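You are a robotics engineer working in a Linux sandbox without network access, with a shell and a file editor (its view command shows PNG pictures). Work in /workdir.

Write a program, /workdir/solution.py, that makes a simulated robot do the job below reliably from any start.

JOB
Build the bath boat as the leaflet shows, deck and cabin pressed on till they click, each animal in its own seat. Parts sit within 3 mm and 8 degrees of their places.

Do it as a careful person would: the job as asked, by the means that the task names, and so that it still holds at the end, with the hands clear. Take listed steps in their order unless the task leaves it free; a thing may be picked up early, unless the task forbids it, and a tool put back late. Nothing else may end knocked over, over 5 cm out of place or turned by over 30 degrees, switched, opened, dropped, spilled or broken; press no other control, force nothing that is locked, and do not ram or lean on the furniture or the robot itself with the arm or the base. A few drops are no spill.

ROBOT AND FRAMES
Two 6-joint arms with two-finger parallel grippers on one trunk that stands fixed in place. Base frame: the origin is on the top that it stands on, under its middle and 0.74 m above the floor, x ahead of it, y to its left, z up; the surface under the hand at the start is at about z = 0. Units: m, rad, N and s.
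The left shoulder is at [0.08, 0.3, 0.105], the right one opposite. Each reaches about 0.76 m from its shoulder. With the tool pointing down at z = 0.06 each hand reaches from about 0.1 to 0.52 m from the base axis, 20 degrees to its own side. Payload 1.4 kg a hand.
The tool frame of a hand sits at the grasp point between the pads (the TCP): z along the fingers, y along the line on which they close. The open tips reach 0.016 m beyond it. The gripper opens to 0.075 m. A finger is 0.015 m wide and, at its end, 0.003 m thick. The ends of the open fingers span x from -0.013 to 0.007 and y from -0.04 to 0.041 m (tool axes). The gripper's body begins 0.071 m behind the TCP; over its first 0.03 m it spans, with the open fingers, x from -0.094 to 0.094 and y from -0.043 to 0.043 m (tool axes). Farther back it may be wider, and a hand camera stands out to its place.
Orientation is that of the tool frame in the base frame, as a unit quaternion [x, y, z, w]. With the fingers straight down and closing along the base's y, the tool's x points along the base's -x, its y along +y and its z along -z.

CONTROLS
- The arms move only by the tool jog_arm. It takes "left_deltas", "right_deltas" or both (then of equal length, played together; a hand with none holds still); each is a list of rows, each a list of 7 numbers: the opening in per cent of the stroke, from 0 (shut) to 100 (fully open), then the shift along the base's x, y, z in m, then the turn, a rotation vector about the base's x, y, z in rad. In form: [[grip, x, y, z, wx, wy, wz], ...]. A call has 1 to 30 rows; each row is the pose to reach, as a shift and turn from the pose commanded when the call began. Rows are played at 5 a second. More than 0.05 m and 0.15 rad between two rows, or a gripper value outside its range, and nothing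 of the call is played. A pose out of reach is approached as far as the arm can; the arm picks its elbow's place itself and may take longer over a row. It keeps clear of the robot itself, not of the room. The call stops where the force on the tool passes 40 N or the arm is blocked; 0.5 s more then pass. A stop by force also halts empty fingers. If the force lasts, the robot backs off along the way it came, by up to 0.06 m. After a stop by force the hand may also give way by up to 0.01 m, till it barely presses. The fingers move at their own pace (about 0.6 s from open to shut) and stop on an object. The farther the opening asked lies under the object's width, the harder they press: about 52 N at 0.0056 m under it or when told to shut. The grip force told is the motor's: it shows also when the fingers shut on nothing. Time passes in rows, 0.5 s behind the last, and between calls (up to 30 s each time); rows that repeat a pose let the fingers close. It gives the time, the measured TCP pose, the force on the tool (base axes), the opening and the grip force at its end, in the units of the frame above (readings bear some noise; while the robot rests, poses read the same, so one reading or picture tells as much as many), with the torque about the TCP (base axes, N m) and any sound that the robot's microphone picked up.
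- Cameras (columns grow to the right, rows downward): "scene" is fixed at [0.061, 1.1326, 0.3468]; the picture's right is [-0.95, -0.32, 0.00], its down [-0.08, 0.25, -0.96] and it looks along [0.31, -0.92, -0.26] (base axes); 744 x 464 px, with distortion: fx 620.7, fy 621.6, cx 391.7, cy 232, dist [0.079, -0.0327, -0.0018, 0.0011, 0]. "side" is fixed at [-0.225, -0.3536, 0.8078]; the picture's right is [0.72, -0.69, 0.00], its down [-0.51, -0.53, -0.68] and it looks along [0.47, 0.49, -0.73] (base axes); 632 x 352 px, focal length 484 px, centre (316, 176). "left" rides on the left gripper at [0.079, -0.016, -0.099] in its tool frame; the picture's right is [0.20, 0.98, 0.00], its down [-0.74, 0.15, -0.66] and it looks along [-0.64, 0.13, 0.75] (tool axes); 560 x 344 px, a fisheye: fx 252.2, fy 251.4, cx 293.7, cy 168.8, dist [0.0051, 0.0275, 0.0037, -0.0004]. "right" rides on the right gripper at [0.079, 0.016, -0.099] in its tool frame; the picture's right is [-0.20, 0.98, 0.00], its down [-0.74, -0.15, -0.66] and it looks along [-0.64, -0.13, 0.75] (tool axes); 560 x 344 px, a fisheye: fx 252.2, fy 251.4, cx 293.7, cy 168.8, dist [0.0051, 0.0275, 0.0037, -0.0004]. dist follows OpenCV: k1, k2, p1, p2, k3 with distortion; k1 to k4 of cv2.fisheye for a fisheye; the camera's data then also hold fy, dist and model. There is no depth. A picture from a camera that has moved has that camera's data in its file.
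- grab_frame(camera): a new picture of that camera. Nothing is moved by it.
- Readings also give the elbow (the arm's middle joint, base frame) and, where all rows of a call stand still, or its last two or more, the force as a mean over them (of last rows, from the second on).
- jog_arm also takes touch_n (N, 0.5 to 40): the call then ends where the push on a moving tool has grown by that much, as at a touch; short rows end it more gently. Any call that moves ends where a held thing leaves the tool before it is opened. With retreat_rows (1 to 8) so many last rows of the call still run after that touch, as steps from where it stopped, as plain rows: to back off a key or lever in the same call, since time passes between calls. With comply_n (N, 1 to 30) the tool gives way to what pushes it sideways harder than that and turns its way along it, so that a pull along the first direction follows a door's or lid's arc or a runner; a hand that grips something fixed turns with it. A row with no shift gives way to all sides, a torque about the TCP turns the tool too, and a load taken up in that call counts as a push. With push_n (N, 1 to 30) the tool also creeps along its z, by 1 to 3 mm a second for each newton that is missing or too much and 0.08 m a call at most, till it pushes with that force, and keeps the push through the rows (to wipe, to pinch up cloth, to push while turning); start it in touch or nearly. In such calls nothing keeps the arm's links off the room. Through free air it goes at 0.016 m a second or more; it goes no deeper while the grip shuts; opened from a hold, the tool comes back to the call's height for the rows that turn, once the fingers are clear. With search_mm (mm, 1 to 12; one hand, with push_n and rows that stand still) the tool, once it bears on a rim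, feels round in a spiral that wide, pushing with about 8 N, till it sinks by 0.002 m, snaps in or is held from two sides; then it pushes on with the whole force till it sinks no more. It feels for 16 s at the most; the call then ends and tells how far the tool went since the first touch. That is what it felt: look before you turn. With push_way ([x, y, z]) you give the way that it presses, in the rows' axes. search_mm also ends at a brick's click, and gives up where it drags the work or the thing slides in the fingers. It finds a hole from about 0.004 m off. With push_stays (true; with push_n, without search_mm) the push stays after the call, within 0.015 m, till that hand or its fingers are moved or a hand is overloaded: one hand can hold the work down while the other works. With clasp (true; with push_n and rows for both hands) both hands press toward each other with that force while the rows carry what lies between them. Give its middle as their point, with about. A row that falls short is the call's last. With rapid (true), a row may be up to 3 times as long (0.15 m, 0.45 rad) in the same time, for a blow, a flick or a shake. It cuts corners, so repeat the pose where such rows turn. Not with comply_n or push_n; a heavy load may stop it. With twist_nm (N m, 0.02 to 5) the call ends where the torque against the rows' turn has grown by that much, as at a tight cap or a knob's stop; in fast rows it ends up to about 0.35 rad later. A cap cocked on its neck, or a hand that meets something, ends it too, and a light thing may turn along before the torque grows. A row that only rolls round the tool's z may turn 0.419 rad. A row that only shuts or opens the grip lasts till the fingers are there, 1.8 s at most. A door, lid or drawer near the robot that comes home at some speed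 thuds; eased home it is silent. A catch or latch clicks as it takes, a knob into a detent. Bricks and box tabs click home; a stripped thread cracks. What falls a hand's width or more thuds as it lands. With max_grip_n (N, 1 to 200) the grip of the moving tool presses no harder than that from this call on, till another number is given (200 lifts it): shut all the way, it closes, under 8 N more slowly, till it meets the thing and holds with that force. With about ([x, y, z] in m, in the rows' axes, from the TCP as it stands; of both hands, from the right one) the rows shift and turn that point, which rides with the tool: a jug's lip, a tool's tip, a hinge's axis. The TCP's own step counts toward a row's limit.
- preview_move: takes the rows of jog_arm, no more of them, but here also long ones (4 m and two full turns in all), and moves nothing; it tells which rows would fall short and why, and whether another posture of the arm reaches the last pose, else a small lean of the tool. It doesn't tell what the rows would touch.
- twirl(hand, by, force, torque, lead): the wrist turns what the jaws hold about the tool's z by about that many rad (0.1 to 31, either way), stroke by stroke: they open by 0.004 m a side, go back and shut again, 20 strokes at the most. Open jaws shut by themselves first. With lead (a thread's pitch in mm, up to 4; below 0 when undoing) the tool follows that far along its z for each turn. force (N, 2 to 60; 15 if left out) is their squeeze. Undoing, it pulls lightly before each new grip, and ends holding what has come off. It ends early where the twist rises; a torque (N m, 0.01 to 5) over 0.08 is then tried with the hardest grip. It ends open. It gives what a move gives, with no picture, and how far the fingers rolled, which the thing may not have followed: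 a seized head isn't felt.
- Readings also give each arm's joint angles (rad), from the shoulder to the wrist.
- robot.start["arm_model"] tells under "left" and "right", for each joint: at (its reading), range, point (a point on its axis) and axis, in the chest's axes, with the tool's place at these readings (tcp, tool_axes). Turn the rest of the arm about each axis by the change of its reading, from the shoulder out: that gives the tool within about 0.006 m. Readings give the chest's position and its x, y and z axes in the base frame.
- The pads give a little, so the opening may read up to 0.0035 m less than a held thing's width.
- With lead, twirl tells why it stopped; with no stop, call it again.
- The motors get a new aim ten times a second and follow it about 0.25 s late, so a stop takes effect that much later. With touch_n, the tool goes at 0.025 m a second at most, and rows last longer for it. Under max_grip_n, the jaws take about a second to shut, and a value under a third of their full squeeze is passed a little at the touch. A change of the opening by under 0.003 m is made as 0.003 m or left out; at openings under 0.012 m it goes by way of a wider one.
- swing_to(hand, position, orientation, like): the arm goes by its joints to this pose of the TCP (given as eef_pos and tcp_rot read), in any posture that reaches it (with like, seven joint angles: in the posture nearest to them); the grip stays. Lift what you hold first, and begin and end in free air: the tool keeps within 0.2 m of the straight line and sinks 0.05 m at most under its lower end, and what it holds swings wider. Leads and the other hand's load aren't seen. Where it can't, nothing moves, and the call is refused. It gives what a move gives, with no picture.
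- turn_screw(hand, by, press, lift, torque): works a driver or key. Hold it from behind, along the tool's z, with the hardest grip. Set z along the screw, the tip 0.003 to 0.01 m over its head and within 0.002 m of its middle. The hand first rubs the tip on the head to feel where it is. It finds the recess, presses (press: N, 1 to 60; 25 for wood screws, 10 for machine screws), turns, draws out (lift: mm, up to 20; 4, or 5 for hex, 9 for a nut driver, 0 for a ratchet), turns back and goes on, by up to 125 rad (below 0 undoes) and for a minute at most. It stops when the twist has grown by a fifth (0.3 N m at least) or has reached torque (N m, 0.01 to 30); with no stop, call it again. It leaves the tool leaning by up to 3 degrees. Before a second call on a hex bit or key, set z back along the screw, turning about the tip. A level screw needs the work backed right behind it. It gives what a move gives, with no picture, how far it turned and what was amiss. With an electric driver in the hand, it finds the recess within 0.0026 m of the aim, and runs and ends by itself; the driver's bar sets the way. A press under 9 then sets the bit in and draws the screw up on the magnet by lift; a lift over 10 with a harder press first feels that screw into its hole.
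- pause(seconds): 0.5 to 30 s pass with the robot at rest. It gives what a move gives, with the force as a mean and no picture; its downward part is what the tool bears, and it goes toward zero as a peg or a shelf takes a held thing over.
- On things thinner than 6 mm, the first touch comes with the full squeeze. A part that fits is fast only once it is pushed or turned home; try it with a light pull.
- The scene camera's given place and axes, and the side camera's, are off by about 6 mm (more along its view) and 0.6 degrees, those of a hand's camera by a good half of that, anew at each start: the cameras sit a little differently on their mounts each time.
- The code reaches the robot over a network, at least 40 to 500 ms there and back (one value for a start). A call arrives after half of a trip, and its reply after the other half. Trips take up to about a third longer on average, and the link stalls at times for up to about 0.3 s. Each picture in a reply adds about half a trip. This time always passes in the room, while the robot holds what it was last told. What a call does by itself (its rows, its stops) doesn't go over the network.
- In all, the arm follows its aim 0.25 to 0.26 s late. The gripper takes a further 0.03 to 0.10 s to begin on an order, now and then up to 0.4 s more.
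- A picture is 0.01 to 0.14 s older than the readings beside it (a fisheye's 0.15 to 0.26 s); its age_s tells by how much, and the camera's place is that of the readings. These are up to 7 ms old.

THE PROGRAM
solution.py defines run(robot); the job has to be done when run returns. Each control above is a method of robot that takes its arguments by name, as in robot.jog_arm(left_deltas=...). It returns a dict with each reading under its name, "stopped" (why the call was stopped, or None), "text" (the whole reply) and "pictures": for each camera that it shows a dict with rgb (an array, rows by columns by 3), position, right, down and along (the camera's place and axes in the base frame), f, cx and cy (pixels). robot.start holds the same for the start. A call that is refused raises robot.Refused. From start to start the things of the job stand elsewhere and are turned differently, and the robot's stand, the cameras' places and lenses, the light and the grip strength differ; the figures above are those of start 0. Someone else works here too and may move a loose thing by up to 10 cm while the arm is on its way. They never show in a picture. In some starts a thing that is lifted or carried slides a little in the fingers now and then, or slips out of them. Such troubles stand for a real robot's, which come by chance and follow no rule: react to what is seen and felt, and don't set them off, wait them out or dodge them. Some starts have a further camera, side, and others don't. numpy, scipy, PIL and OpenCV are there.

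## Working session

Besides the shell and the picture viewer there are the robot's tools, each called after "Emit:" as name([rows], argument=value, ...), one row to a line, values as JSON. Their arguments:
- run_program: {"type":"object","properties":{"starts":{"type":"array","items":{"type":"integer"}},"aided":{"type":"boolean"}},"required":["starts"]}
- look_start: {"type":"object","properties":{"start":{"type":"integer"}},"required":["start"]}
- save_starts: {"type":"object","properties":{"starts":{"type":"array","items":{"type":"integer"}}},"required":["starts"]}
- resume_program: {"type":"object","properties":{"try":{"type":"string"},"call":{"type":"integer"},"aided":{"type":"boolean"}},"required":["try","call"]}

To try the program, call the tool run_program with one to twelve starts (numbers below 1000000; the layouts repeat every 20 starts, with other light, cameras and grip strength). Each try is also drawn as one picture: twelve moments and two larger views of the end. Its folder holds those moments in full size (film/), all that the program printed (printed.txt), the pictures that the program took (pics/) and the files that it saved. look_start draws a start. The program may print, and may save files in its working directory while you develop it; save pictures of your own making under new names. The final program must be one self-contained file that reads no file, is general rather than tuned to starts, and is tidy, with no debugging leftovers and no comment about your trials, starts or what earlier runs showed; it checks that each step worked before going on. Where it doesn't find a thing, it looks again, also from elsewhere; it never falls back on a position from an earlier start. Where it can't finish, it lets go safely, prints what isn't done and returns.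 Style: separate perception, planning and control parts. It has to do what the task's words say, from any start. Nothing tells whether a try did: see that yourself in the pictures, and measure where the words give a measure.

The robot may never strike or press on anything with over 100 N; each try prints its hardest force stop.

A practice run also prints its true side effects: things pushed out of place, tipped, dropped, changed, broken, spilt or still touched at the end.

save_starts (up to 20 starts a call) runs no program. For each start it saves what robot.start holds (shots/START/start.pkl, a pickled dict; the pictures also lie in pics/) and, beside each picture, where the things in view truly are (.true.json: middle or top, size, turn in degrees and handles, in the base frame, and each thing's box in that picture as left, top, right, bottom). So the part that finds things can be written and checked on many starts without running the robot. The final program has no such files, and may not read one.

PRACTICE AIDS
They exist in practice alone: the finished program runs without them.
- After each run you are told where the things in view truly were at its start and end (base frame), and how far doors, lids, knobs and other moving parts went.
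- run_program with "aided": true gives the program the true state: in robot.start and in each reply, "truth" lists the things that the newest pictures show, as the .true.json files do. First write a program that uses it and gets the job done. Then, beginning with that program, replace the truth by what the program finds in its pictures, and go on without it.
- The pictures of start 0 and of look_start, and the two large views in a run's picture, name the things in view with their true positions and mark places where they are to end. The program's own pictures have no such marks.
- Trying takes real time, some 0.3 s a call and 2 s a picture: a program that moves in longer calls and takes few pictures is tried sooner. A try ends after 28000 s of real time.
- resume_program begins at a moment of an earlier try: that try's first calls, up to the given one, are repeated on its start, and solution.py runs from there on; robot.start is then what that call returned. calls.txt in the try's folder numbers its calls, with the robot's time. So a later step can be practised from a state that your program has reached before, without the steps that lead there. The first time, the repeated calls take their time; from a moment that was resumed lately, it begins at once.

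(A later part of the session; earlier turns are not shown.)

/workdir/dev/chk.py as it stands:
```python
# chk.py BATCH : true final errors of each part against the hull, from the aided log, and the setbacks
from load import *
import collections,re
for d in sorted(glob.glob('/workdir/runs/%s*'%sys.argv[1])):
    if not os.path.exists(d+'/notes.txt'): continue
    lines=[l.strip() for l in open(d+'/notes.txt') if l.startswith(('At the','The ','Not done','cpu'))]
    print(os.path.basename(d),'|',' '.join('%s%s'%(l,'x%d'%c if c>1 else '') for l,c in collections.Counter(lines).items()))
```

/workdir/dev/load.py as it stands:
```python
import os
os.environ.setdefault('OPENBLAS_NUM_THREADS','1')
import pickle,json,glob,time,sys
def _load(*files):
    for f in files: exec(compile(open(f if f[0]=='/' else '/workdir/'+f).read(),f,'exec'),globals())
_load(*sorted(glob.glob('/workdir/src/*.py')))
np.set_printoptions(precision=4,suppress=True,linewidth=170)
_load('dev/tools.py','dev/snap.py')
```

```bash
cd /workdir; grep -n "note(" src/*.py | cut -c1-220; cat dev/tools.py | head -60; cat dev/debug.py | head -120
```

```text
src/35_detect.py:172:        note("      rivals", [(round(m), round(f.frame[2, 2], 2)) for f, m in refined], [round(max(s, -999)) for _, s in proposals])
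src/36_world.py:290:            note("mount", round(fit.support, 2), round(rival.support, 2), show6(rival.step))
src/36_world.py:362:        odds > 2 and note("shift", thing.name, round(odds, 1), round(fit.support, 2), round(wide.support, 2), show6(wide.step))
src/36_world.py:386:        note("turn", thing.name, best, thing.turn_votes.round(3))
src/36_world.py:401:        note("recovered", root.name, show6(fit.step))
src/36_world.py:416:            guess, needed = self._note(fit, 0.015 if fallen else 0.045), 2.2 if fallen or fit.mesh.mirrors else 1.2
src/36_world.py:445:    def _note(self, fit, reach):
src/44_hops.py:303:    note("berth", round(staying, 1), len(fair), np.sort(totals)[:3].round(1))
src/50_driver.py:149:            note("overrun", (overrun * 1000).round(), ways, show6(joint_twists(arm.sign, arm.links) @ overrun))
src/52_skills.py:112:            note("pick error", show6(error.ravel()))
src/52_skills.py:118:        note("width", arm.width, width)
src/52_skills.py:127:        note("in hand", show6(difference(invert(part.local), grasps.tools[hop.pick])))
src/52_skills.py:169:            note("put", show6(difference(part.frame, site)), driver.push_on(arm))
src/52_skills.py:243:            note("hover", show6(self.offset() - np.eye(6)[2] * self.entry), show6(np.sqrt(np.diag(self.world.belief.doubt(self.part.jacobian_against(self.base))))))
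src/52_skills.py:253:        note("enter", show6(self.offset() - np.eye(6)[2] * self.entry), self.driver.push_on(self.arm))
src/52_skills.py:260:        note("home", show6(self.offset()), self.driver.push_on(self.arm), self.driver.heard)
src/52_skills.py:265:            note("press", force, show6(self.offset()), self.driver.reply[self.arm.side + "_mean force"], self.driver.reply[self.arm.side + "_wrist_torque"], self.driver.heard)
src/60_job.py:38:            note("mishap", "" if isinstance(mishap, Setback) else __import__("traceback").format_exc())
src/60_job.py:60:        note("==", part.name, hop and hop.part.name, hop and hop_text(self.world, hop.part, hop))
src/60_job.py:113:            note("seated", seen, show6(seat_error(self.world, part)))
src/60_job.py:135:            note("inspect", part.name, part.denials, show6(seat_error(self.world, part)))
TRUE_NAME={'hull':'boat hull','ballast':'ballast weight','wheel':'paddle wheel','deck':'boat deck','hood':'wheel hood','cabin':'boat cabin','roof':'cabin roof','aft funnel':'boat funnel','fore funnel':'boat funnel','mast':'flag mast','lifebuoy':'toy lifebuoy','lion':'toy lion','giraffe':'toy giraffe','fox':'toy fox','leaflet':'boat leaflet'}
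TRUE_OFF={'mast':-8.5,'lion':1,'fox':4,'giraffe':3}
def true_frame(name,t):
    R=rot_z(np.radians(t['yaw']+(90 if name=='leaflet' else 0)))
    return pose(R,np.array([*t['centre'][:2],t['centre'][2]-t['size'][2]/2])-R[:,0]*TRUE_OFF.get(name,0)*MM)
def true_frames(things):
    out={};things=list(things)
    for n,tn in TRUE_NAME.items():
        for t in things:
            if t['name']==tn: out[n]=true_frame(n,t);things.remove(t);break
    return out
def shot_truth(i):
    T={}
    for f in glob.glob(f'/workdir/shots/{i}/pics/*.true.json'):
        for t in json.load(open(f))['things']: T[(t['name'],tuple(t['centre']))]=t
    out=true_frames([t for k,t in sorted(T.items())])
    for f in out.values(): f[2,3]=0
    return out
def shot_start(i): return pickle.load(open(f'/workdir/shots/{i}/start.pkl','rb'))
def canvas(v,scale=1):
    im=np.clip(255*(v.colour*np.array([112,130,146])/190.)**.8,0,255).astype(np.uint8)[:,:,::-1]
    return cv2.resize(im,None,fx=scale,fy=scale,interpolation=cv2.INTER_CUBIC)
def overlay(v,bodies,idx=None,scale=3):
    im=canvas(v,scale)
    for i in (range(len(bodies)) if idx is None else idx):
        e=Edges(v,bodies,i,2,most=3000);r,w,_,_=e.pull(invert(v.pose)@bodies[i][1],.8)
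        for u,ww in zip(e.pixels,w/e.weights): cv2.circle(im,tuple(((u+.5)*scale*16-8).round().astype(int)),10,(0,255,0) if ww>.3 else (255,0,255),-1,cv2.LINE_AA,4)
    return im
def tile(ims,cols):
    ims=list(ims)
    while len(ims)%cols: ims.append(ims[0]*0)
    return np.vstack([np.hstack(ims[k:k+cols]) for k in range(0,len(ims),cols)])
def show6(d): return '[%.1f %.1f %.1f | %.1f %.1f %.1f]'%(*(d[:3]/MM),*(d[3:]/DEG))
def part_errors(w,T,names=None):
    out=[]
    for n,p in w.parts.items():
        if names and n not in names: continue
        if not p.root.found: out.append(n+':--');continue
        c=[k for k in T if k.split()[-1]==n.split()[-1]]
        if not c: continue
        f=p.frame;k=min(c,key=lambda k:norm(T[k][:2,3]-f[:2,3]));tu=p.design.turns
        d=(f[:3,3]-T[k][:3,3])/MM;a=wrap((heading(f)-heading(T[k]))*tu)/tu/DEG if tu else 0
        out.append('%s(%.0f,%.0f;%.0f)'%(n.split()[-1][:4],d[0],d[1],a))
    return ' '.join(out)
def true_world(i):
    s=shot_start(i);w=World(s);T=shot_truth(i)
    for n,f in T.items():
        t=w.leaflet if n=='leaflet' else w.parts[n];t.put(None,f,lying(1,1));t.found=True
    pts=np.array([f[:2,3] for n,f in T.items()]+[(0.06,.3),(0.06,-.3),(0,0)])
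    pts=(pts[:,None]+rot_z(np.arange(8)*np.pi/4)[:,:2,0]*.08).reshape(-1,2)
    w.table.sides=ConvexHull(pts).equations
    return w
def hop_text(w,p,h):
    if h is None: return 'NONE'
    g=grasps_of(p.design);t=p.frame@g.tools[h.pick]
    return '%s w%.0f tilt%.0f r%.2f c%.1f%s'%(h.arm.side[0],g.widths[h.pick]/MM,np.degrees(np.arccos(-t[2,2])),norm(t[:2,3]-h.arm.foot[:2,3]),h.cost,'' if h.site is None else ' via(%.2f,%.2f)'%tuple(h.site[:2,3]))
def run_dir(r): return sorted(glob.glob('/workdir/runs/%s*'%r))[0]
def snap(r,n,cam='*'):
    from PIL import Image
    f=sorted(glob.glob(run_dir(r)+'/snap/%03d_%s.pkl'%(n,cam)))[0];w,name,pic,truth=snap_loads(open(f,'rb').read())
np.set_printoptions(precision=4,suppress=True,linewidth=170)
import builtins
def print(*a,**k):
    with open('notes.txt','a') as f: builtins.print(*a,file=f)
    if str(a[0]).startswith(('Not done','The boat','cpu')): builtins.print(*a)
class _Log:
    def __init__(s,robot):
        s._r=robot;s.start=robot.start;s.Refused=robot.Refused;s.n=0;s.truth=None;s.log=[];s.t=0
    def __getattr__(s,name):
        def call(**kw):
            r=getattr(s._r,name)(**kw);s.n+=1;s.truth=r.get('truth',s.truth);s.t=r.get('time_s',s.t)
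            s.log.append((s.n,name,kw,{k:v for k,v in r.items() if k!='pictures'}));return r
        return call
_observe=World.observe
def _obs(w,name,pic):
    os.makedirs('snap',exist_ok=True)
    votes=w.table.points;w.table.points=None;lv=w.leaflet_views,w.recent;w.leaflet_views=w.recent=[]
    open('snap/%03d_%s.pkl'%(LOG.n,name),'wb').write(snap_dumps((w,name,{k:v for k,v in pic.items() if k!='rgb'},LOG.truth)));w.table.points=votes;w.leaflet_views,w.recent=lv
    miss=set(w.missing);t=time.process_time();k=_observe(w,name,pic)
    print('    #%d %s t%.0f %.1fs fits:%s%s%s%s'%(LOG.n,name[0],LOG.t,time.process_time()-t,','.join('%s%d'%(x.name.split()[-1][:3],f.support*10) for x,f in k.fits.items()),
        ' DENIED '+','.join(x.name for x in k.denied) if k.denied else '',' NEW '+','.join(x.name for x in miss-set(w.missing)) if miss-set(w.missing) else '',
        ' LOST '+','.join(x.name for x in set(w.missing)-miss) if set(w.missing)-miss else ''),flush=True)
    return k
World.observe=_obs
_run=run
def run(robot):
    global LOG
    LOG=_Log(robot)
    try: _run(LOG)
    finally:
        pickle.dump(LOG.log,open('log.pkl','wb'));print('cpu',time.process_time(),'calls',LOG.n)
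```

Emit:
run_program(starts=[146,147,149,152,153,154,155,156], aided=true)

```text
start 146: the program ran to its end; ended at 1103 s after 578 calls; force stops 0; side effects: none; picture: runs/027_start146/film.png
truly, at the start (base frame, m): boat hull middle [0.388, 0.095, 0.02], turned -132.0 degrees; ballast weight middle [0.379, -0.083, 0.008], turned 61.0 degrees; paddle wheel middle [0.576, 0.277, 0.022], turned -117.0 degrees; wheel hood middle [0.168, -0.061, 0.008], turned 144.0 degrees; cabin roof middle [0.58, 0.43, 0.012], turned -65.0 degrees; boat funnel middle [0.361, -0.161, 0.017], turned -152.0 degrees; boat funnel middle [0.254, -0.244, 0.017], turned -51.0 degrees; flag mast middle [0.461, -0.009, 0.034], turned 168.0 degrees; toy lifebuoy middle [0.282, -0.1, 0.005], turned 58.0 degrees; toy lion middle [0.292, 0.137, 0.026], turned 68.0 degrees; toy giraffe middle [0.319, -0.246, 0.035], turned -78.0 degrees; toy fox middle [0.401, -0.282, 0.027], turned 40.0 degrees; boat deck middle [0.613, 0.138, 0.013], turned -135.0 degrees; boat cabin middle [0.136, 0.133, 0.017], turned 173.0 degrees; boat leaflet middle [0.591, -0.121, 0.133], turned -137.0 degrees
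truly, at the end (base frame, m): boat hull middle [0.335, 0.322, 0.02], turned 135.0 degrees; ballast weight middle [0.328, 0.329, 0.012], turned 135.0 degrees; paddle wheel middle [0.412, 0.247, 0.03], turned 135.0 degrees; wheel hood middle [0.411, 0.246, 0.053], turned -45.0 degrees; cabin roof middle [0.362, 0.295, 0.085], turned -45.0 degrees; boat funnel middle [0.378, 0.279, 0.102], turned -124.0 degrees; boat funnel middle [0.347, 0.31, 0.102], turned 21.0 degrees; flag mast middle [0.368, 0.289, 0.119], turned 135.0 degrees; toy lifebuoy middle [0.259, 0.397, 0.05], turned 135.0 degrees; toy lion middle [0.289, 0.367, 0.071], turned 136.0 degrees; toy giraffe middle [0.303, 0.323, 0.08], turned 136.0 degrees; toy fox middle [0.333, 0.354, 0.072], turned 133.0 degrees; boat deck middle [0.335, 0.322, 0.048], turned 135.0 degrees; boat cabin middle [0.362, 0.295, 0.062], turned 135.0 degrees; boat leaflet middle [0.591, -0.121, 0.133], turned -137.0 degrees
The boat is built.
cpu 193.75329837 calls 578

start 147: the program ran to its end; ended at 967 s after 461 calls; force stops 0; side effects: none; picture: runs/027_start147/film.png
truly, at the start (base frame, m): boat hull middle [0.382, 0.068, 0.02], turned -136.0 degrees; ballast weight middle [0.401, -0.045, 0.008], turned -52.0 degrees; paddle wheel middle [0.249, 0.118, 0.022], turned 145.0 degrees; wheel hood middle [0.324, -0.141, 0.008], turned -139.0 degrees; cabin roof middle [0.586, 0.373, 0.012], turned -179.0 degrees; boat funnel middle [0.088, 0.025, 0.017], turned -87.0 degrees; boat funnel middle [0.498, 0.184, 0.017], turned 159.0 degrees; flag mast middle [0.153, -0.11, 0.034], turned -50.0 degrees; toy lifebuoy middle [0.487, 0.323, 0.005], turned 135.0 degrees; toy lion middle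 [0.212, -0.068, 0.026], turned -69.0 degrees; toy giraffe middle [0.143, 0.225, 0.035], turned -152.0 degrees; toy fox middle [0.08, -0.039, 0.027], turned -71.0 degrees; boat deck middle [0.558, 0.065, 0.013], turned -139.0 degrees; boat cabin middle [-0.078, -0.114, 0.017], turned -170.0 degrees; boat leaflet middle [0.603, -0.135, 0.133], turned -136.0 degrees
truly, at the end (base frame, m): boat hull middle [0.32, 0.246, 0.02], turned -60.0 degrees; paddle wheel middle [0.266, 0.339, 0.03], turned 121.0 degrees; wheel hood middle [0.266, 0.339, 0.053], turned -60.0 degrees; cabin roof middle [0.301, 0.28, 0.085], turned 120.0 degrees; boat funnel middle [0.312, 0.261, 0.102], turned 49.0 degrees; boat funnel middle [0.29, 0.3, 0.102], turned 170.0 degrees; flag mast middle [0.297, 0.287, 0.119], turned -59.0 degrees; toy lifebuoy middle [0.374, 0.154, 0.05], turned 75.0 degrees; toy lion middle [0.352, 0.192, 0.071], turned -60.0 degrees; toy giraffe middle [0.35, 0.237, 0.08], turned -60.0 degrees; toy fox middle [0.314, 0.215, 0.072], turned -61.0 degrees; boat deck middle [0.32, 0.247, 0.048], turned -60.0 degrees; boat cabin middle [0.301, 0.28, 0.062], turned 120.0 degrees; boat leaflet middle [0.603, -0.135, 0.133], turned -136.0 degrees
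The boat is built.
cpu 248.567907407 calls 461

start 149: the program ran to its end; ended at 1411 s after 661 calls; force stops 0; side effects: none; picture: runs/027_start149/film.png
truly, at the start (base frame, m): boat hull middle [0.49, -0.066, 0.02], turned -180.0 degrees; ballast weight middle [0.143, -0.241, 0.008], turned -133.0 degrees; paddle wheel middle [0.695, -0.039, 0.022], turned 100.0 degrees; wheel hood middle [0.26, -0.183, 0.008], turned -90.0 degrees; cabin roof middle [0.729, 0.129, 0.012], turned -20.0 degrees; boat funnel middle [0.424, -0.194, 0.017], turned 170.0 degrees; boat funnel middle [0.346, -0.207, 0.017], turned 43.0 degrees; flag mast middle [0.43, 0.085, 0.034], turned 118.0 degrees; toy lifebuoy middle [0.525, 0.023, 0.005], turned 24.0 degrees; toy lion middle [0.375, 0.132, 0.026], turned 147.0 degrees; toy giraffe middle [0.006, -0.136, 0.035], turned 111.0 degrees; toy fox middle [0.217, 0.1, 0.027], turned 58.0 degrees; boat deck middle [0.682, -0.19, 0.013], turned 179.0 degrees; boat cabin middle [0.263, -0.018, 0.017], turned -158.0 degrees; boat leaflet middle [0.453, -0.363, 0.133], turned -179.0 degrees
truly, at the end (base frame, m): boat hull middle [0.3, 0.166, 0.02], turned 90.0 degrees; ballast weight middle [0.3, 0.176, 0.012], turned 90.0 degrees; paddle wheel middle [0.3, 0.058, 0.03], turned 90.0 degrees; wheel hood middle [0.299, 0.058, 0.053], turned -90.0 degrees; cabin roof middle [0.3, 0.128, 0.085], turned -91.0 degrees; boat funnel middle [0.299, 0.105, 0.102], turned -148.0 degrees; boat funnel middle [0.3, 0.15, 0.102], turned 100.0 degrees; flag mast middle [0.299, 0.12, 0.119], turned 87.0 degrees; toy lifebuoy middle [0.3, 0.272, 0.05], turned 60.0 degrees; toy lion middle [0.3, 0.23, 0.071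], turned 90.0 degrees; toy giraffe middle [0.278, 0.19, 0.08], turned 90.0 degrees; toy fox middle [0.322, 0.19, 0.072], turned 88.0 degrees; boat deck middle [0.3, 0.166, 0.048], turned 90.0 degrees; boat cabin middle [0.299, 0.128, 0.062], turned -91.0 degrees; boat leaflet middle [0.453, -0.363, 0.133], turned -179.0 degrees
The boat is built.
cpu 318.805921851 calls 661

start 152: the program ran to its end; ended at 1127 s after 583 calls; force stops 0; side effects: none; picture: runs/027_start152/film.png
truly, at the start (base frame, m): boat hull middle [0.436, 0.134, 0.02], turned -139.0 degrees; ballast weight middle [0.268, 0.007, 0.008], turned -16.0 degrees; paddle wheel middle [0.445, 0.423, 0.022], turned -164.0 degrees; wheel hood middle [0.268, -0.169, 0.008], turned -57.0 degrees; cabin roof middle [0.589, 0.525, 0.012], turned 151.0 degrees; boat funnel middle [0.196, 0.082, 0.017], turned -178.0 degrees; boat funnel middle [0.307, 0.121, 0.017], turned 164.0 degrees; flag mast middle [0.269, 0.234, 0.034], turned -125.0 degrees; toy lifebuoy middle [0.4, 0.294, 0.005], turned 132.0 degrees; toy lion middle [0.326, -0.314, 0.026], turned -170.0 degrees; toy giraffe middle [0.344, 0.25, 0.035], turned 27.0 degrees; toy fox middle [0.104, 0.18, 0.027], turned -81.0 degrees; boat deck middle [0.616, 0.15, 0.013], turned -135.0 degrees; boat cabin middle [0.417, -0.054, 0.017], turned -17.0 degrees; boat leaflet middle [0.571, -0.164, 0.133], turned -135.0 degrees
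truly, at the end (base frame, m): boat hull middle [0.437, 0.134, 0.02], turned -139.0 degrees; paddle wheel middle [0.518, 0.205, 0.03], turned -139.0 degrees; wheel hood middle [0.517, 0.206, 0.053], turned 42.0 degrees; cabin roof middle [0.466, 0.16, 0.085], turned 42.0 degrees; boat funnel middle [0.482, 0.174, 0.102], turned -132.0 degrees; boat funnel middle [0.449, 0.145, 0.102], turned 176.0 degrees; flag mast middle [0.472, 0.165, 0.119], turned -142.0 degrees; toy lifebuoy middle [0.357, 0.064, 0.05], turned 132.0 degrees; toy lion middle [0.39, 0.092, 0.071], turned -138.0 degrees; toy giraffe middle [0.433, 0.102, 0.08], turned -140.0 degrees; toy fox middle [0.405, 0.134, 0.072], turned -139.0 degrees; boat deck middle [0.438, 0.135, 0.048], turned -138.0 degrees; boat cabin middle [0.466, 0.16, 0.062], turned 42.0 degrees; boat leaflet middle [0.571, -0.164, 0.133], turned -135.0 degrees
The boat is built.
cpu 197.419815155 calls 583

start 153: the program ran to its end; ended at 982 s after 492 calls; force stops 0; side effects: none; picture: runs/027_start153/film.png
truly, at the start (base frame, m): boat hull middle [0.366, 0.29, 0.02], turned -90.0 degrees; ballast weight middle [0.283, 0.324, 0.008], turned -125.0 degrees; paddle wheel middle [0.316, 0.517, 0.022], turned -106.0 degrees; wheel hood middle [0.276, -0.201, 0.008], turned -27.0 degrees; cabin roof middle [0.292, 0.636, 0.012], turned 140.0 degrees; boat funnel middle [0.447, 0.079, 0.017], turned -169.0 degrees; boat funnel middle [0.428, 0.124, 0.017], turned 81.0 degrees; flag mast middle [0.464, 0.195, 0.034], turned -58.0 degrees; toy lifebuoy middle [0.22, 0.401, 0.005], turned -35.0 degrees; toy lion middle [0.498, -0.014, 0.026], turned 169.0 degrees; toy giraffe middle [0.202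, 0.058, 0.035], turned 45.0 degrees; toy fox middle [0.302, 0.124, 0.027], turned 39.0 degrees; boat deck middle [0.477, 0.473, 0.013], turned -89.0 degrees; boat cabin middle [0.331, 0.052, 0.017], turned 99.0 degrees; boat leaflet middle [0.664, 0.271, 0.133], turned -88.0 degrees
truly, at the end (base frame, m): boat hull middle [0.309, -0.078, 0.02], turned 166.0 degrees; ballast weight middle [0.298, -0.075, 0.012], turned 167.0 degrees; paddle wheel middle [0.413, -0.103, 0.03], turned 166.0 degrees; wheel hood middle [0.413, -0.102, 0.053], turned -13.0 degrees; cabin roof middle [0.346, -0.086, 0.085], turned -14.0 degrees; boat funnel middle [0.325, -0.081, 0.102], turned 168.0 degrees; boat funnel middle [0.368, -0.091, 0.102], turned 45.0 degrees; flag mast middle [0.354, -0.088, 0.119], turned 166.0 degrees; toy lifebuoy middle [0.205, -0.052, 0.05], turned -179.0 degrees; toy lion middle [0.247, -0.063, 0.071], turned 165.0 degrees; toy giraffe middle [0.281, -0.093, 0.08], turned 167.0 degrees; toy fox middle [0.29, -0.05, 0.072], turned 162.0 degrees; boat deck middle [0.309, -0.078, 0.048], turned 166.0 degrees; boat cabin middle [0.346, -0.087, 0.062], turned -14.0 degrees
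The boat is built.
cpu 184.074752087 calls 492

start 154: the program ran to its end; ended at 936 s after 481 calls; force stops 0; side effects: none; picture: runs/027_start154/film.png
truly, at the start (base frame, m): boat hull middle [0.324, 0.267, 0.02], turned -81.0 degrees; ballast weight middle [0.447, 0.206, 0.008], turned 38.0 degrees; paddle wheel middle [0.276, 0.71, 0.022], turned -63.0 degrees; wheel hood middle [0.314, -0.056, 0.008], turned -119.0 degrees; cabin roof middle [0.168, 0.532, 0.012], turned 4.0 degrees; boat funnel middle [0.215, 0.174, 0.017], turned 62.0 degrees; boat funnel middle [0.604, 0.014, 0.017], turned -3.0 degrees; flag mast middle [0.207, -0.122, 0.034], turned 22.0 degrees; toy lifebuoy middle [0.284, 0.078, 0.005], turned -27.0 degrees; toy lion middle [0.434, 0.314, 0.026], turned -104.0 degrees; toy giraffe middle [0.46, 0.033, 0.035], turned -162.0 degrees; toy fox middle [0.406, 0.074, 0.027], turned -26.0 degrees; boat deck middle [0.372, 0.535, 0.013], turned -24.0 degrees; boat cabin middle [0.496, -0.1, 0.017], turned -77.0 degrees; boat leaflet middle [0.654, 0.26, 0.133], turned -94.0 degrees
truly, at the end (base frame, m): boat hull middle [0.315, 0.329, 0.02], turned -105.0 degrees; ballast weight middle [0.312, 0.319, 0.012], turned 75.0 degrees; paddle wheel middle [0.342, 0.433, 0.03], turned -105.0 degrees; wheel hood middle [0.342, 0.433, 0.053], turned -105.0 degrees; cabin roof middle [0.324, 0.367, 0.085], turned 75.0 degrees; boat funnel middle [0.318, 0.346, 0.102], turned 98.0 degrees; boat funnel middle [0.33, 0.388, 0.102], turned 36.0 degrees; flag mast middle [0.326, 0.374, 0.119], turned -105.0 degrees; toy lifebuoy middle [0.287, 0.226, 0.05], turned 0.0 degrees; toy lion middle [0.298, 0.268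, 0.071], turned -105.0 degrees; toy giraffe middle [0.329, 0.3, 0.08], turned -107.0 degrees; toy fox middle [0.287, 0.312, 0.072], turned -106.0 degrees; boat deck middle [0.315, 0.33, 0.048], turned -105.0 degrees; boat cabin middle [0.324, 0.366, 0.062], turned 75.0 degrees
The boat is built.
cpu 181.887289688 calls 481

start 155: the program ran to its end; ended at 1011 s after 518 calls; force stops 0; side effects: none; picture: runs/027_start155/film.png
truly, at the start (base frame, m): boat hull middle [0.236, 0.209, 0.02], turned -100.0 degrees; ballast weight middle [0.326, -0.224, 0.008], turned 139.0 degrees; paddle wheel middle [0.094, 0.127, 0.022], turned 31.0 degrees; wheel hood middle [0.406, -0.042, 0.008], turned -97.0 degrees; cabin roof middle [0.232, 0.541, 0.012], turned 49.0 degrees; boat funnel middle [0.338, 0.188, 0.017], turned -129.0 degrees; boat funnel middle [0.449, 0.223, 0.017], turned 97.0 degrees; flag mast middle [0.371, -0.345, 0.034], turned -11.0 degrees; toy lifebuoy middle [0.118, 0.454, 0.005], turned 115.0 degrees; toy lion middle [0.242, -0.158, 0.026], turned 98.0 degrees; toy giraffe middle [0.204, 0.016, 0.035], turned 124.0 degrees; toy fox middle [0.103, -0.061, 0.027], turned -67.0 degrees; boat deck middle [0.484, 0.513, 0.013], turned -172.0 degrees; boat cabin middle [0.526, -0.265, 0.017], turned 40.0 degrees; boat leaflet middle [0.618, 0.114, 0.133], turned -89.0 degrees
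truly, at the end (base frame, m): boat hull middle [0.322, 0.349, 0.02], turned 135.0 degrees; ballast weight middle [0.314, 0.357, 0.012], turned 135.0 degrees; paddle wheel middle [0.398, 0.274, 0.03], turned -45.0 degrees; wheel hood middle [0.398, 0.274, 0.053], turned -45.0 degrees; cabin roof middle [0.349, 0.323, 0.085], turned -45.0 degrees; boat funnel middle [0.333, 0.338, 0.102], turned -89.0 degrees; boat funnel middle [0.364, 0.308, 0.102], turned 104.0 degrees; flag mast middle [0.354, 0.317, 0.119], turned 135.0 degrees; toy lifebuoy middle [0.246, 0.424, 0.05], turned 45.0 degrees; toy lion middle [0.277, 0.394, 0.071], turned 134.0 degrees; toy giraffe middle [0.29, 0.351, 0.08], turned 136.0 degrees; toy fox middle [0.319, 0.382, 0.072], turned 134.0 degrees; boat deck middle [0.322, 0.349, 0.048], turned 135.0 degrees; boat cabin middle [0.349, 0.322, 0.062], turned 135.0 degrees
The boat is built.
cpu 202.67990619 calls 518

start 156: the program ran to its end; ended at 1020 s after 536 calls; force stops 0; side effects: none; picture: runs/027_start156/film.png
truly, at the start (base frame, m): boat hull middle [0.287, 0.316, 0.02], turned 129.0 degrees; ballast weight middle [0.215, 0.167, 0.008], turned 166.0 degrees; paddle wheel middle [0.505, 0.381, 0.022], turned -24.0 degrees; wheel hood middle [0.146, -0.149, 0.008], turned -58.0 degrees; cabin roof middle [0.663, 0.585, 0.012], turned 95.0 degrees; boat funnel middle [0.238, -0.015, 0.017], turned -32.0 degrees; boat funnel middle [0.348, -0.283, 0.017], turned -27.0 degrees; flag mast middle [0.036, -0.094, 0.034], turned 33.0 degrees; toy lifebuoy middle [0.573, 0.332, 0.005], turned 13.0 degrees; toy lion middle [0.43, 0.052, 0.026], turned 106.0 degrees; toy giraffe middle [0.314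, 0.053, 0.035], turned 58.0 degrees; toy fox middle [0.162, 0.231, 0.027], turned 142.0 degrees; boat deck middle [0.589, 0.186, 0.013], turned -140.0 degrees; boat cabin middle [0.334, -0.086, 0.017], turned 152.0 degrees; boat leaflet middle [0.597, -0.046, 0.133], turned -135.0 degrees
truly, at the end (base frame, m): boat hull middle [0.356, 0.321, 0.02], turned 121.0 degrees; ballast weight middle [0.351, 0.329, 0.012], turned 121.0 degrees; paddle wheel middle [0.411, 0.228, 0.03], turned -59.0 degrees; wheel hood middle [0.411, 0.228, 0.053], turned 121.0 degrees; cabin roof middle [0.376, 0.288, 0.085], turned 121.0 degrees; boat funnel middle [0.364, 0.307, 0.102], turned -11.0 degrees; boat funnel middle [0.387, 0.269, 0.102], turned 89.0 degrees; flag mast middle [0.38, 0.281, 0.119], turned 121.0 degrees; toy lifebuoy middle [0.3, 0.412, 0.05], turned 136.0 degrees; toy lion middle [0.323, 0.375, 0.071], turned 120.0 degrees; toy giraffe middle [0.325, 0.33, 0.08], turned 120.0 degrees; toy fox middle [0.362, 0.353, 0.072], turned 118.0 degrees; boat deck middle [0.356, 0.32, 0.048], turned 121.0 degrees; boat cabin middle [0.376, 0.288, 0.062], turned 121.0 degrees
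The boat is built.
cpu 193.498270575 calls 536
```

```bash
cd /workdir/dev; python3 chk.py 027 | cut -c1-260; ls ../runs/027_start149; cat ../runs/027_start149/printed.txt | head
```

```text
027_start146 | At the wheel: the fingers don't get to the wheel. At the giraffe: the giraffe doesn't sit right. The boat is built. cpu 193.75329837 calls 578
027_start147 | At the cabin: the right arm finds no way.x2 At the roof: the roof isn't seen where it was. The boat is built. cpu 248.567907407 calls 461
027_start149 | At the hull: the hull isn't seen where it was. At the ballast: the left arm finds no way.x2 At the roof: the roof isn't seen where it was. The boat is built. cpu 318.805921851 calls 661
027_start152 | At the giraffe: the giraffe doesn't sit right. The boat is built. cpu 197.419815155 calls 583
027_start153 | The boat is built. cpu 184.074752087 calls 492
027_start154 | The boat is built. cpu 181.887289688 calls 481
027_start155 | The boat is built. cpu 202.67990619 calls 518
027_start156 | At the deck: the deck isn't seen where it was.x2 The boat is built. cpu 193.498270575 calls 536
calls.txt
film
film.png
log.pkl
notes.txt
pics
printed.txt
snap
solution.py
The boat is built.
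cpu 318.805921851 calls 661
```

```bash
cd /workdir/src; cat 00_header.py 10_maths.py 22_shapes.py 24_robot.py 26_job.py 28_palette.py
```

```text
import contextlib
import dataclasses
import functools
import itertools
import math

import cv2
import numpy as np
from scipy import ndimage
from scipy.linalg import block_diag
from scipy.sparse.csgraph import dijkstra
from scipy.spatial import ConvexHull, cKDTree
from scipy.spatial.transform import Rotation

# ======================================================================================
# Poses
# ======================================================================================

MM = 0.001
DEG = math.pi / 180
UP = np.array([0.0, 0.0, 1.0])
DOWN = np.diag([-1.0, 1.0, -1.0])


def rot_about(axis, angle):
    i, j = (axis + 1) % 3, (axis + 2) % 3
    result = np.zeros(np.shape(angle) + (3, 3))
    result[..., axis, axis] = 1
    result[..., i, i] = result[..., j, j] = np.cos(angle)
    result[..., j, i] = np.sin(angle)
    result[..., i, j] = -result[..., j, i]
    return result


rot_x, rot_y, rot_z = (functools.partial(rot_about, axis) for axis in range(3))


def rot_exp(vector):
    return Rotation.from_rotvec(np.array(vector, float)).as_matrix()


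def rot_log(matrix):
    return Rotation.from_matrix(matrix).as_rotvec()


def pose(rotation=None, position=(0, 0, 0)):
    """One frame, or a stack of them."""
    rotation = np.eye(3) if rotation is None else rotation
    stack = np.broadcast_shapes(np.shape(rotation)[:-2], np.shape(position)[:-1])
    result = np.zeros(stack + (4, 4))
    result[..., :3, :3], result[..., :3, 3], result[..., 3, 3] = rotation, position, 1
    return result


def shift(x=0.0, y=0.0, z=0.0):
    return pose(None, (x, y, z))


def invert(frame):
    back = frame[..., :3, :3].swapaxes(-1, -2)
    return pose(back, -(back @ frame[..., :3, 3:])[..., 0])


def carry(frame, points):
    """Points given in `frame`, expressed in the frame's parent."""
    origin = frame[:3, 3] if frame.ndim == 2 else frame[..., None, :3, 3]
    return np.asarray(points) @ frame[..., :3, :3].swapaxes(-1, -2) + origin


def nudge(frame, step):
    """Shift and turn a frame about its own origin, along its parent's axes."""
    return pose(rot_exp(step[..., 3:]) @ frame[..., :3, :3], frame[..., :3, 3] + step[..., :3])


def difference(to, start):
    """The step for which nudge(start, step) is `to`."""
    turn = rot_log(to[..., :3, :3] @ start[..., :3, :3].swapaxes(-1, -2))
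    return np.concatenate([to[..., :3, 3] - start[..., :3, 3], turn], -1)


def lever(axes, arm):
    """How a step along `axes` at one point moves a frame that lies `arm` away from it."""
    result = np.zeros((6, 6))
    result[:3, :3] = result[3:, 3:] = axes
    result[:3, 3:] = np.cross(axes.T, arm).T
    return result


def spread(millimetres, degrees):
    """Covariance of a pose from its standard deviations."""
    return np.diag(np.r_[np.broadcast_to(millimetres, 3) * MM,
                         np.broadcast_to(degrees, 3) * DEG] ** 2)


def norm(vectors):
    return np.sqrt(np.einsum("...i,...i->...", vectors, vectors))


def unit(vectors):
    vectors = np.asarray(vectors, float)
    return vectors / (norm(vectors)[..., None] + 1e-15)


def wrap(angle):
    return (angle + np.pi) % (2 * np.pi) - np.pi


def heading(frame):
    return np.arctan2(frame[..., 1, 0], frame[..., 0, 0])


def turn_onto(a, b):
    """The smallest rotation that takes direction a to direction b."""
    axis = np.cross(a, b)
    if norm(axis) < 1e-9:
        axis = np.cross(a, np.eye(3)[np.argmin(np.abs(a))])
    return rot_exp(unit(axis) * math.acos(np.clip(unit(a) @ unit(b), -1, 1)))


def sphere_points(count):
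    z = (2 * np.arange(count) + 1) / count - 1
    angle = np.arange(count) * np.pi * (3 - math.sqrt(5))
    return np.c_[np.sqrt(1 - z * z) * np.cos(angle), np.sqrt(1 - z * z) * np.sin(angle), z]


def thinned(points, spacing):
    """One point from each cell of a grid."""
    return points[np.unique((points / spacing).round() + 0.0, axis=0, return_index=True)[1]]


def root(covariance):
    """A matrix that turns unit noise (in rows) into noise of this covariance."""
    values, vectors = np.linalg.eigh(covariance)
    return (vectors * np.sqrt(np.maximum(values, 0))).T

# ======================================================================================
# Models: the toy's parts, in mm; x points to the bow and z = 0 is a part's underside
# ======================================================================================

SEATS = {"lion": (64.1, 0), "giraffe": (22.1, 21.5), "fox": (22.1, -21.5)}
BOTH = (1, -1)


def hull_mesh():
    rim = mirrored([(-79, 45.5), (25, 45.5), (48, 44.2), (68, 41.6), (88, 36.6), (107, 28.5),
                    (122, 18.5), (132.1, 7.2)])
    keel = rim * [0.94, 0.84]
    keel[[0, -1], 0] = -71.7
    floor = inset(keel + (rim - keel) * 0.1, 2.5)
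    cheek = [(-132.5, 19.4), (-78, 19.4), (-78, 40), (-101.6, 40), (-104, 35.9), (-104, 26.7),
             (-111.1, 26.7), (-111.1, 35.9), (-113.5, 40), (-132.5, 40)]
    return Mesh([loft([at_height(keel, 0), at_height(rim, 40), at_height(inset(rim, 2.5), 40),
                       at_height(floor, 4.1)], RED),
                 hollow(centred(50, 24.5, 9.1), centred(45, 19.5, 9.1), 4.1, 10, RED)]
                + [upended(prism(cheek, s * 37.5, s * 44.5, RED)) for s in BOTH])


def deck_mesh():
    side = [(25, 45.9), (48, 44.6), (68, 42), (88, 37.1), (107, 29.1), (122, 19.4), (132.9, 7.1)]
    seat = [(15.3, 9.3), (15.3, 16), (12.6, 16), (12.6, 9.3)]
    return Mesh([prism(mirrored([(-78.9, 34.1), (-133, 34.1), (-133, 45.8)] + side), 5, 9.3, WHITE),
                 prism(centred(51.6, 39.4, -38.2), 9.3, 19.2, WHITE),
                 lathe([(4.8, 9.3), (4.8, 25.3)], WHITE, (107, 0, 0), 16)]
                + [lathe([(2.9, 9.3), (2.9, 23.2)], WHITE, (-107.1, s * 40, 0), 12) for s in BOTH]
                + [lathe(seat, WHITE, (x, y, 0), 24, True) for x, y in SEATS.values()],
                vague=[prism(inset(mirrored([(-78.9, 45.8)] + side), 5), 0, 5, WHITE)])


def ballast_mesh():
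    outline = centred(43.2, 17)
    return Mesh([loft([at_height(outline, 0), at_height(outline, 15.8)], np.array([[MIRROR, MIRROR, STEEL]]).T)])


def wheel_mesh():
    half = [(2.9, 44.6), (2.9, 36.8), (5.9, 36.8), (5.9, 21), (22.8, 21), (22.8, 18)]
    ends = [lathe([(r, s * y) for r, y in half], YELLOW, sides=28) for s in BOTH]
    paddles = lathe([(20, -18), (20, 18)], YELLOW)
    return Mesh([upended(end, (0, 0, 22.5)) for end in ends], [upended(paddles, (0, 0, 22.5))])


def hood_mesh():
    return Mesh([prism(centred(51.8, 91.9), 0, 15.6, GREEN)])


def cabin_mesh():
    holes = [((x, s * 23, 19.6), (x, s * 24.2, 19.6)) for x in (-17, 0, 17) for s in BOTH]
    holes += [((s * 29, y, 19.6), (s * 30.2, y, 19.6)) for y in (-10, 10) for s in BOTH]
    return Mesh([hollow(centred(59.8, 47.8), centred(53.6, 41.6), 0, 33.4, BLUE)]
                + [rod(*ends, (5.9, 5.9), GLASS, 12) for ends in holes])


def roof_mesh():
    return Mesh([prism(centred(67.8, 53.6), 6.6, 10.8, WHITE)]
                + [lathe([(r, 10.8), (r, 23.2)], WHITE, (x, 0, 0), 16)
                   for x, r in ((-22.1, 4.8), (0, 2.8), (22.1, 4.8))],
                vague=[prism(centred(53, 41), 0, 6.6, WHITE)])


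def funnel_mesh():
    profile = [(8.75, 0), (8.75, 25.9), (9.25, 25.9), (9.25, 34), (5.2, 34), (5.2, 0)]
    return Mesh([lathe(profile, np.array([[RED] + [BLACK] * 4 + [RED]]).T, sides=24, tube=True)])


def mast_mesh():
    return Mesh([lathe([(8.8, 0), (8.8, 13.5), (3.4, 18.4), (3.4, 66)], YELLOW),
                 ball((0, 0, 67.9), 4.5, YELLOW, 12),
                 upended(prism([(0, 46.9), (0, 64.9), (-24.8, 55.8)], -0.7, 0.7, PURPLE))])


def lifebuoy_mesh():
    stripes = np.where(np.arange(24) // 3 % 2, WHITE, ORANGE)
    return Mesh([placed(torus(10.8, 5, stripes), np.eye(3), (0, 0, 5))])


def animal(paint, neck, head, eye):
    return [lathe([(11.8, 0), (11.8, 19.5)] + neck, paint, sides=24),
            ball((0, 0, head), 12.05, paint)] + [ball(np.multiply(eye, (1, s, 1)), 1.4, BLACK, 6)
                                                 for s in BOTH]


def lion_mesh():
    return Mesh(animal(OCHRE, [(7.75, 26.5)], 35.7, (10.5, 4.9, 39.6))
                + [ball((10, 0, 32.7), (3.5, 5, 3.8), WHITE, 10), ball((13.2, 0, 34.8), 1.7, BLACK, 6),
                   placed(torus(12.5, 5, BROWN, 16, 8), rot_y(np.pi / 2), (-2, 0, 35.7))])


def fox_mesh():
    return Mesh(animal(ORANGE, [(7.75, 26.5)], 35.7, (10.5, 4.9, 39.6))
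                + [rod((8, 0, 33.3), (17.9, 0, 32.9), (6.9, 1.2), WHITE, 10),
                   ball((18.4, 0, 32.9), 1.6, BLACK, 6), ball((10, 0, 13.2), (2.2, 5.5, 4), WHITE, 10)]
                + [rod((0, s * 6.9, 44.8), (0, s * 8.9, 54.6), (3, 0.3), ORANGE) for s in BOTH])


def giraffe_mesh():
    solids = animal(LEMON, [(7.35, 27), (5.5, 50.6)], 57.6, (10.5, 4.9, 61.5))
    solids.append(ball((10, 0, 53.6), (7.2, 6.9, 5.5), WHITE, 10))
    for s in BOTH:
        solids += [ball((-0.9, s * 13.1, 63.7), (1.5, 3.5, 2), LEMON, 8),
                   rod((0, s * 3.5, 62), (0, s * 4.4, 72), (1.3, 1.8), BROWN, 6)]
    return Mesh(solids)


def leaflet_mesh():
    """The leaflet faces -x; it leans back on a stand."""
    board = [(-96.5, 0), (-93, 0), (59.5, 263), (56, 265)]
    return Mesh([upended(prism(board, -210, 210, PRINT))], spacing=6,
                vague=[upended(prism([(-90, 0), (96.5, 0), (96.5, 3), (-90, 3)], -210, 210, WHITE)),
                       upended(prism([(-90, 0), (50, 0), (0, 155)], -150, 150, WHITE))])


# ======================================================================================
# Models: the robot
# ======================================================================================

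SIDES = {"left": 1, "right": -1}
UPPER_ARM, FOREARM, ELBOW_RISE, WRIST_DROP = 0.264, 0.245, 0.06, 0.074
WRIST_TO_TOOL = np.array([0.044, 0, 0.1663])
JOINT_LOW = np.array([-2.583, -1.535, 0.035, -1.535, 0.035, -2.059])
JOINT_HIGH = np.array([3.019, 2.059, 3.054, 1.535, 3.106, 2.059])
SAFE_LOW = np.array([-2.5, -1.0, 0.55, -1.43, 0.4, -1.95])
SAFE_HIGH = np.array([2.5, 1.95, 2.85, 1.47, 2.75, 1.95])
STROKE = 0.075
FINGER_TIP = 0.0157

FINGER_SECTIONS = [  # z, front and back x, inner and outer y at the front, inner y at the back
    (-56.7, 4.8, -80, 3.8, 25.3, 3.8), (-50.2, 4.8, -65.7, 3.2, 25.1, 3.8),
    (-11.2, 6.7, -29.2, 0.7, 7.1, 0.6), (15.7, 6.1, -5.5, -0.1, 2.7, -0.2)]


def finger_mesh(sign):
    return Mesh([loft([[(back, sign * heel, z), (front, sign * inner, z), (front, sign * outer, z),
                        (back, sign * (heel + outer) / 2, z)]
                       for z, front, back, inner, outer, heel in FINGER_SECTIONS], BLACK)])


FINGERS = [finger_mesh(sign) for sign in BOTH]
PALM = Mesh([], [prism(rectangle(-94, 4, -64, 64), -84, -54, BLACK),
                 rod((-44, 0, -84), (-44, 0, -195), (31, 31), BLACK)])
HAND_SPACE = Mesh([], [prism(rectangle(-94, 100, -64, 64), -125, -50, BLACK), *PALM.vague,
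                       prism(rectangle(-65, 8, -64, 64), -50, 16, BLACK)])
LINKS = [
    Mesh([], [prism(centred(76, 204), -110, -100, BLACK), rod((0, 0, -105), (0, 0, -35), (42, 36), BLACK)]),
    Mesh([], [prism(centred(90, 76, 10), -40, 35, BLACK)]),
    Mesh([], [prism(centred(62, 62), 0, 200, WHITE), prism(centred(74, 74), 200, 298, BLACK)]),
    Mesh([], [prism(rectangle(50, 220, -28, 28), 32, 88, WHITE), prism(centred(90, 74, 15), -30, 92, BLACK)]),
    Mesh([], [prism(centred(66, 70), -35, 33, BLACK), rod((25, 0, -74), (98, 0, -74), (35, 35), BLACK)]),
]
FOOT_SPACE = Mesh([], [prism(centred(60, 210), -110, -59, BLACK)])  # the robot keeps its hands out of it
SHOULDER_SPACE = Mesh([], [*LINKS[0].vague, rod((0, 0, -40), (0, 0, 130), (75, 90), BLACK, 12)])
POST = Mesh([], [rod((0, 0, 0), (0, 0, 45), (52, 52), WHITE), rod((0, 0, 45), (0, 0, 100), (42, 30), BLACK),
                 rod((0, 0, 80), (-175, 0, 560), (22, 22), BLACK)])


@functools.lru_cache(8)
def gripper_mesh(width):
    return Mesh([placed(mesh.solids[0], np.eye(3), (0, sign * width / 2 / MM, 0))
                 for mesh, sign in zip(FINGERS, BOTH)])


def foot_of(sign):
    return shift(0.06, 0.3 * sign, 0.105)


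def link_frames(sign, q):
    """The frames of an ideal arm's foot, five links and tool, stacked on the third-last axis."""
    q = np.moveaxis(np.asarray(q), -1, 0)
    steps = [pose(rot_z(-sign * q[0])), pose(rot_y(q[1]), (0.02, 0, 0)),
             pose(rot_y(q[2] - np.pi / 2), (0, 0, UPPER_ARM)),
             pose(rot_y(q[3] - np.pi / 2), (FOREARM, 0, ELBOW_RISE)),
             pose(rot_x(sign * (q[4] - np.pi / 2)), (0, 0, -WRIST_DROP)),
             pose(rot_z(sign * q[5])) @ pose(DOWN) @ pose(None, WRIST_TO_TOOL)]
    foot = np.broadcast_to(foot_of(sign), steps[0].shape)
    return np.stack(list(itertools.accumulate(steps, np.matmul, initial=foot)), -3)


def ideal_tool(sign, q):
    return link_frames(sign, q)[..., 6, :, :]


def ideal_joints(sign, tool):
    """The joints that take an ideal arm's tool to a pose; NaN where it is too far."""
    wrist = tool[..., :3, 3] - tool[..., :3, :3] @ WRIST_TO_TOOL - foot_of(sign)[:3, 3]
    bearing = np.arctan2(wrist[..., 1], wrist[..., 0])
    turn = rot_z(-bearing) @ tool[..., :3, :3] @ DOWN
    pitch = np.arctan2(turn[..., 0, 2], turn[..., 2, 2])
    out = norm(wrist[..., :2]) - 0.02 + WRIST_DROP * np.sin(pitch)
    up = wrist[..., 2] + WRIST_DROP * np.cos(pitch)
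    lower_arm = math.hypot(FOREARM, ELBOW_RISE)
    cosine = (out ** 2 + up ** 2 - UPPER_ARM ** 2 - lower_arm ** 2) / (2 * UPPER_ARM * lower_arm)
    bend = np.arccos(np.where(np.abs(cosine) < 1, cosine, np.nan))
    shoulder = np.arctan2(out, up) - np.arctan2(lower_arm * np.sin(bend),
                                                UPPER_ARM + lower_arm * cosine)
    elbow = bend + math.atan2(ELBOW_RISE, FOREARM)
    return np.stack([-sign * bearing, shoulder, elbow, wrap(pitch + np.pi - shoulder - elbow),
                     np.pi / 2 - sign * np.arcsin(np.clip(turn[..., 1, 2], -1, 1)),
                     sign * np.arctan2(turn[..., 1, 0], turn[..., 1, 1])], -1)


def joint_twists(sign, frames):
    """How each joint moves and turns the tool: a 6 x 6 matrix with a column for each."""
    axes = np.array([-sign * frames[1, :3, 2], frames[2, :3, 1], frames[3, :3, 1],
                     frames[4, :3, 1], sign * frames[5, :3, 0], -sign * frames[6, :3, 2]])
    pivots = frames[[1, 2, 3, 4, 5, 5], :3, 3]
    return np.c_[np.cross(axes, frames[6, :3, 3] - pivots), axes].T


def gravity_torques(sign, q):
    """The torque (N m) that the arm's own weight puts on each joint."""
    frames = link_frames(sign, q)
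    twists, tool = joint_twists(sign, frames), frames[6, :3, 3]
    shoulder, elbow, forearm_end, wrist = frames[2:6, :3, 3]
    loads = [((shoulder + elbow) / 2, 1.4), ((elbow + forearm_end) / 2, 1.0),
             ((forearm_end + wrist) / 2, 0.45), (wrist, 0.4), (carry(frames[6], (-0.03, 0, -0.1)), 0.8)]
    torques = np.zeros(6)
    for last, (centre, mass) in enumerate(loads, 2):
        weight = -9.81 * mass * UP
        torques[:last] += (np.r_[weight, np.cross(centre - tool, weight)] @ twists)[:last]
    return torques


# ======================================================================================
# Models: the job
# ======================================================================================

ROUND = 0


@dataclasses.dataclass(eq=False)
class Design:
    """A part as the leaflet shows it. Lengths are in mm."""

    name: str
    mesh: Mesh
    base: str = None  # the part that takes it
    seat: tuple = (0, 0, 0)  # where it sits on that part
    entry: float = 0  # how far over its seat it meets that part, if it is out of line
    turns: int = 1  # in how many ways it can be turned in its seat
    clicks: bool = False
    rolls: bool = False  # whether it is a wheel on an axle along its y

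    @property
    def figure(self):
        """Whether it has to face one way in a round seat that doesn't guide it."""
        return self.turns == 1 and self.base is not None and not self.clicks


FUNNEL = funnel_mesh()
STEPS = [
    Design("hull", hull_mesh()),
    Design("ballast", ballast_mesh(), "hull", (9.1, 0, 4.1), 6, 2),
    Design("wheel", wheel_mesh(), "hull", (-107.6, 0, 7.1), 13, 2, rolls=True),
    Design("deck", deck_mesh(), "hull", (0, 0, 35), 5, clicks=True),
    Design("hood", hood_mesh(), "deck", (-107.1, 0, 9.3), 14, 2),
    Design("cabin", cabin_mesh(), "deck", (-38.2, 0, 9.3), 10, 2, clicks=True),
    Design("roof", roof_mesh(), "cabin", (0, 0, 26.8), 6.6, 2),
    Design("aft funnel", FUNNEL, "roof", (-22.1, 0, 10.8), 12.4, ROUND),
    Design("fore funnel", FUNNEL, "roof", (22.1, 0, 10.8), 12.4, ROUND),
    Design("mast", mast_mesh(), "roof", (0, 0, 10.8), 12.4),
    Design("lifebuoy", lifebuoy_mesh(), "deck", (107, 0, 9.3), 16, ROUND),
    Design("lion", lion_mesh(), "deck", (*SEATS["lion"], 9.3), 6.7),
    Design("giraffe", giraffe_mesh(), "deck", (*SEATS["giraffe"], 9.3), 6.7),
    Design("fox", fox_mesh(), "deck", (*SEATS["fox"], 9.3), 6.7),
]
LEAFLET = Design("leaflet", leaflet_mesh())

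# ======================================================================================
# Models: the paints, relative to the colour of the table
# ======================================================================================

PAINTS = np.array([  # mean and spread of the three colour features, and their correlations
    (0.001, 0.000, -0.12, 0.007, 0.005, 0.21, 0.00, 0.00, 0.00),  # table
    (0.445, -0.023, -0.93, 0.105, 0.016, 0.30, -0.65, -0.15, -0.10),  # red
    (0.049, -0.038, 0.10, 0.009, 0.007, 0.25, -0.35, 0.00, 0.10),  # white
    (0.140, -0.242, -0.45, 0.024, 0.046, 0.33, -0.80, -0.40, 0.45),  # yellow
    (0.112, -0.230, -0.28, 0.014, 0.030, 0.28, -0.55, 0.00, 0.10),  # lemon
    (0.169, -0.197, -0.43, 0.017, 0.024, 0.27, -0.65, 0.30, -0.15),  # ochre
    (0.290, -0.104, -0.78, 0.040, 0.028, 0.28, -0.50, 0.00, 0.20),  # brown
    (0.330, -0.117, -0.50, 0.055, 0.024, 0.31, -0.20, -0.30, -0.20),  # orange
    (-0.195, -0.250, -0.58, 0.038, 0.040, 0.28, 0.85, 0.30, 0.10),  # green
    (-0.124, 0.192, -0.98, 0.035, 0.046, 0.37, -0.80, 0.40, -0.50),  # blue
    (0.115, 0.170, -0.95, 0.032, 0.052, 0.52, 0.25, 0.00, -0.20),  # purple
    (0.035, -0.015, -1.35, 0.038, 0.017, 0.38, -0.10, -0.20, 0.00),  # black
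    (0.036, -0.026, -0.08, 0.012, 0.008, 0.38, -0.50, 0.00, 0.00),  # steel
    (-0.015, 0.003, -0.25, 0.016, 0.010, 0.26, -0.20, 0.10, -0.10),  # glass
    (0.052, -0.045, 0.05, 0.016, 0.014, 0.30, -0.35, 0.00, 0.10),  # printed paper
    (0.020, -0.005, -0.55, 0.100, 0.050, 0.40, 0.00, 0.00, 0.00),  # steel that mirrors the ground
    (0.100, -0.024, -0.25, 0.045, 0.008, 0.38, 0.00, 0.00, 0.00),  # steel that mirrors some of the hull
])
PAINT_MEAN = PAINTS[:, :3]
PAINT_SHARPNESS = np.linalg.inv([np.array([(1, a, b), (a, 1, c), (b, c, 1)]) * np.outer(spreads, spreads)
                                 for *spreads, a, b, c in PAINTS[:, 3:]])
ANY_COLOUR = 12.0  # the likelihood of a colour that belongs to none of the paints
LENS_CIRCLE = 292  # px; a fisheye picture is black beyond it
```

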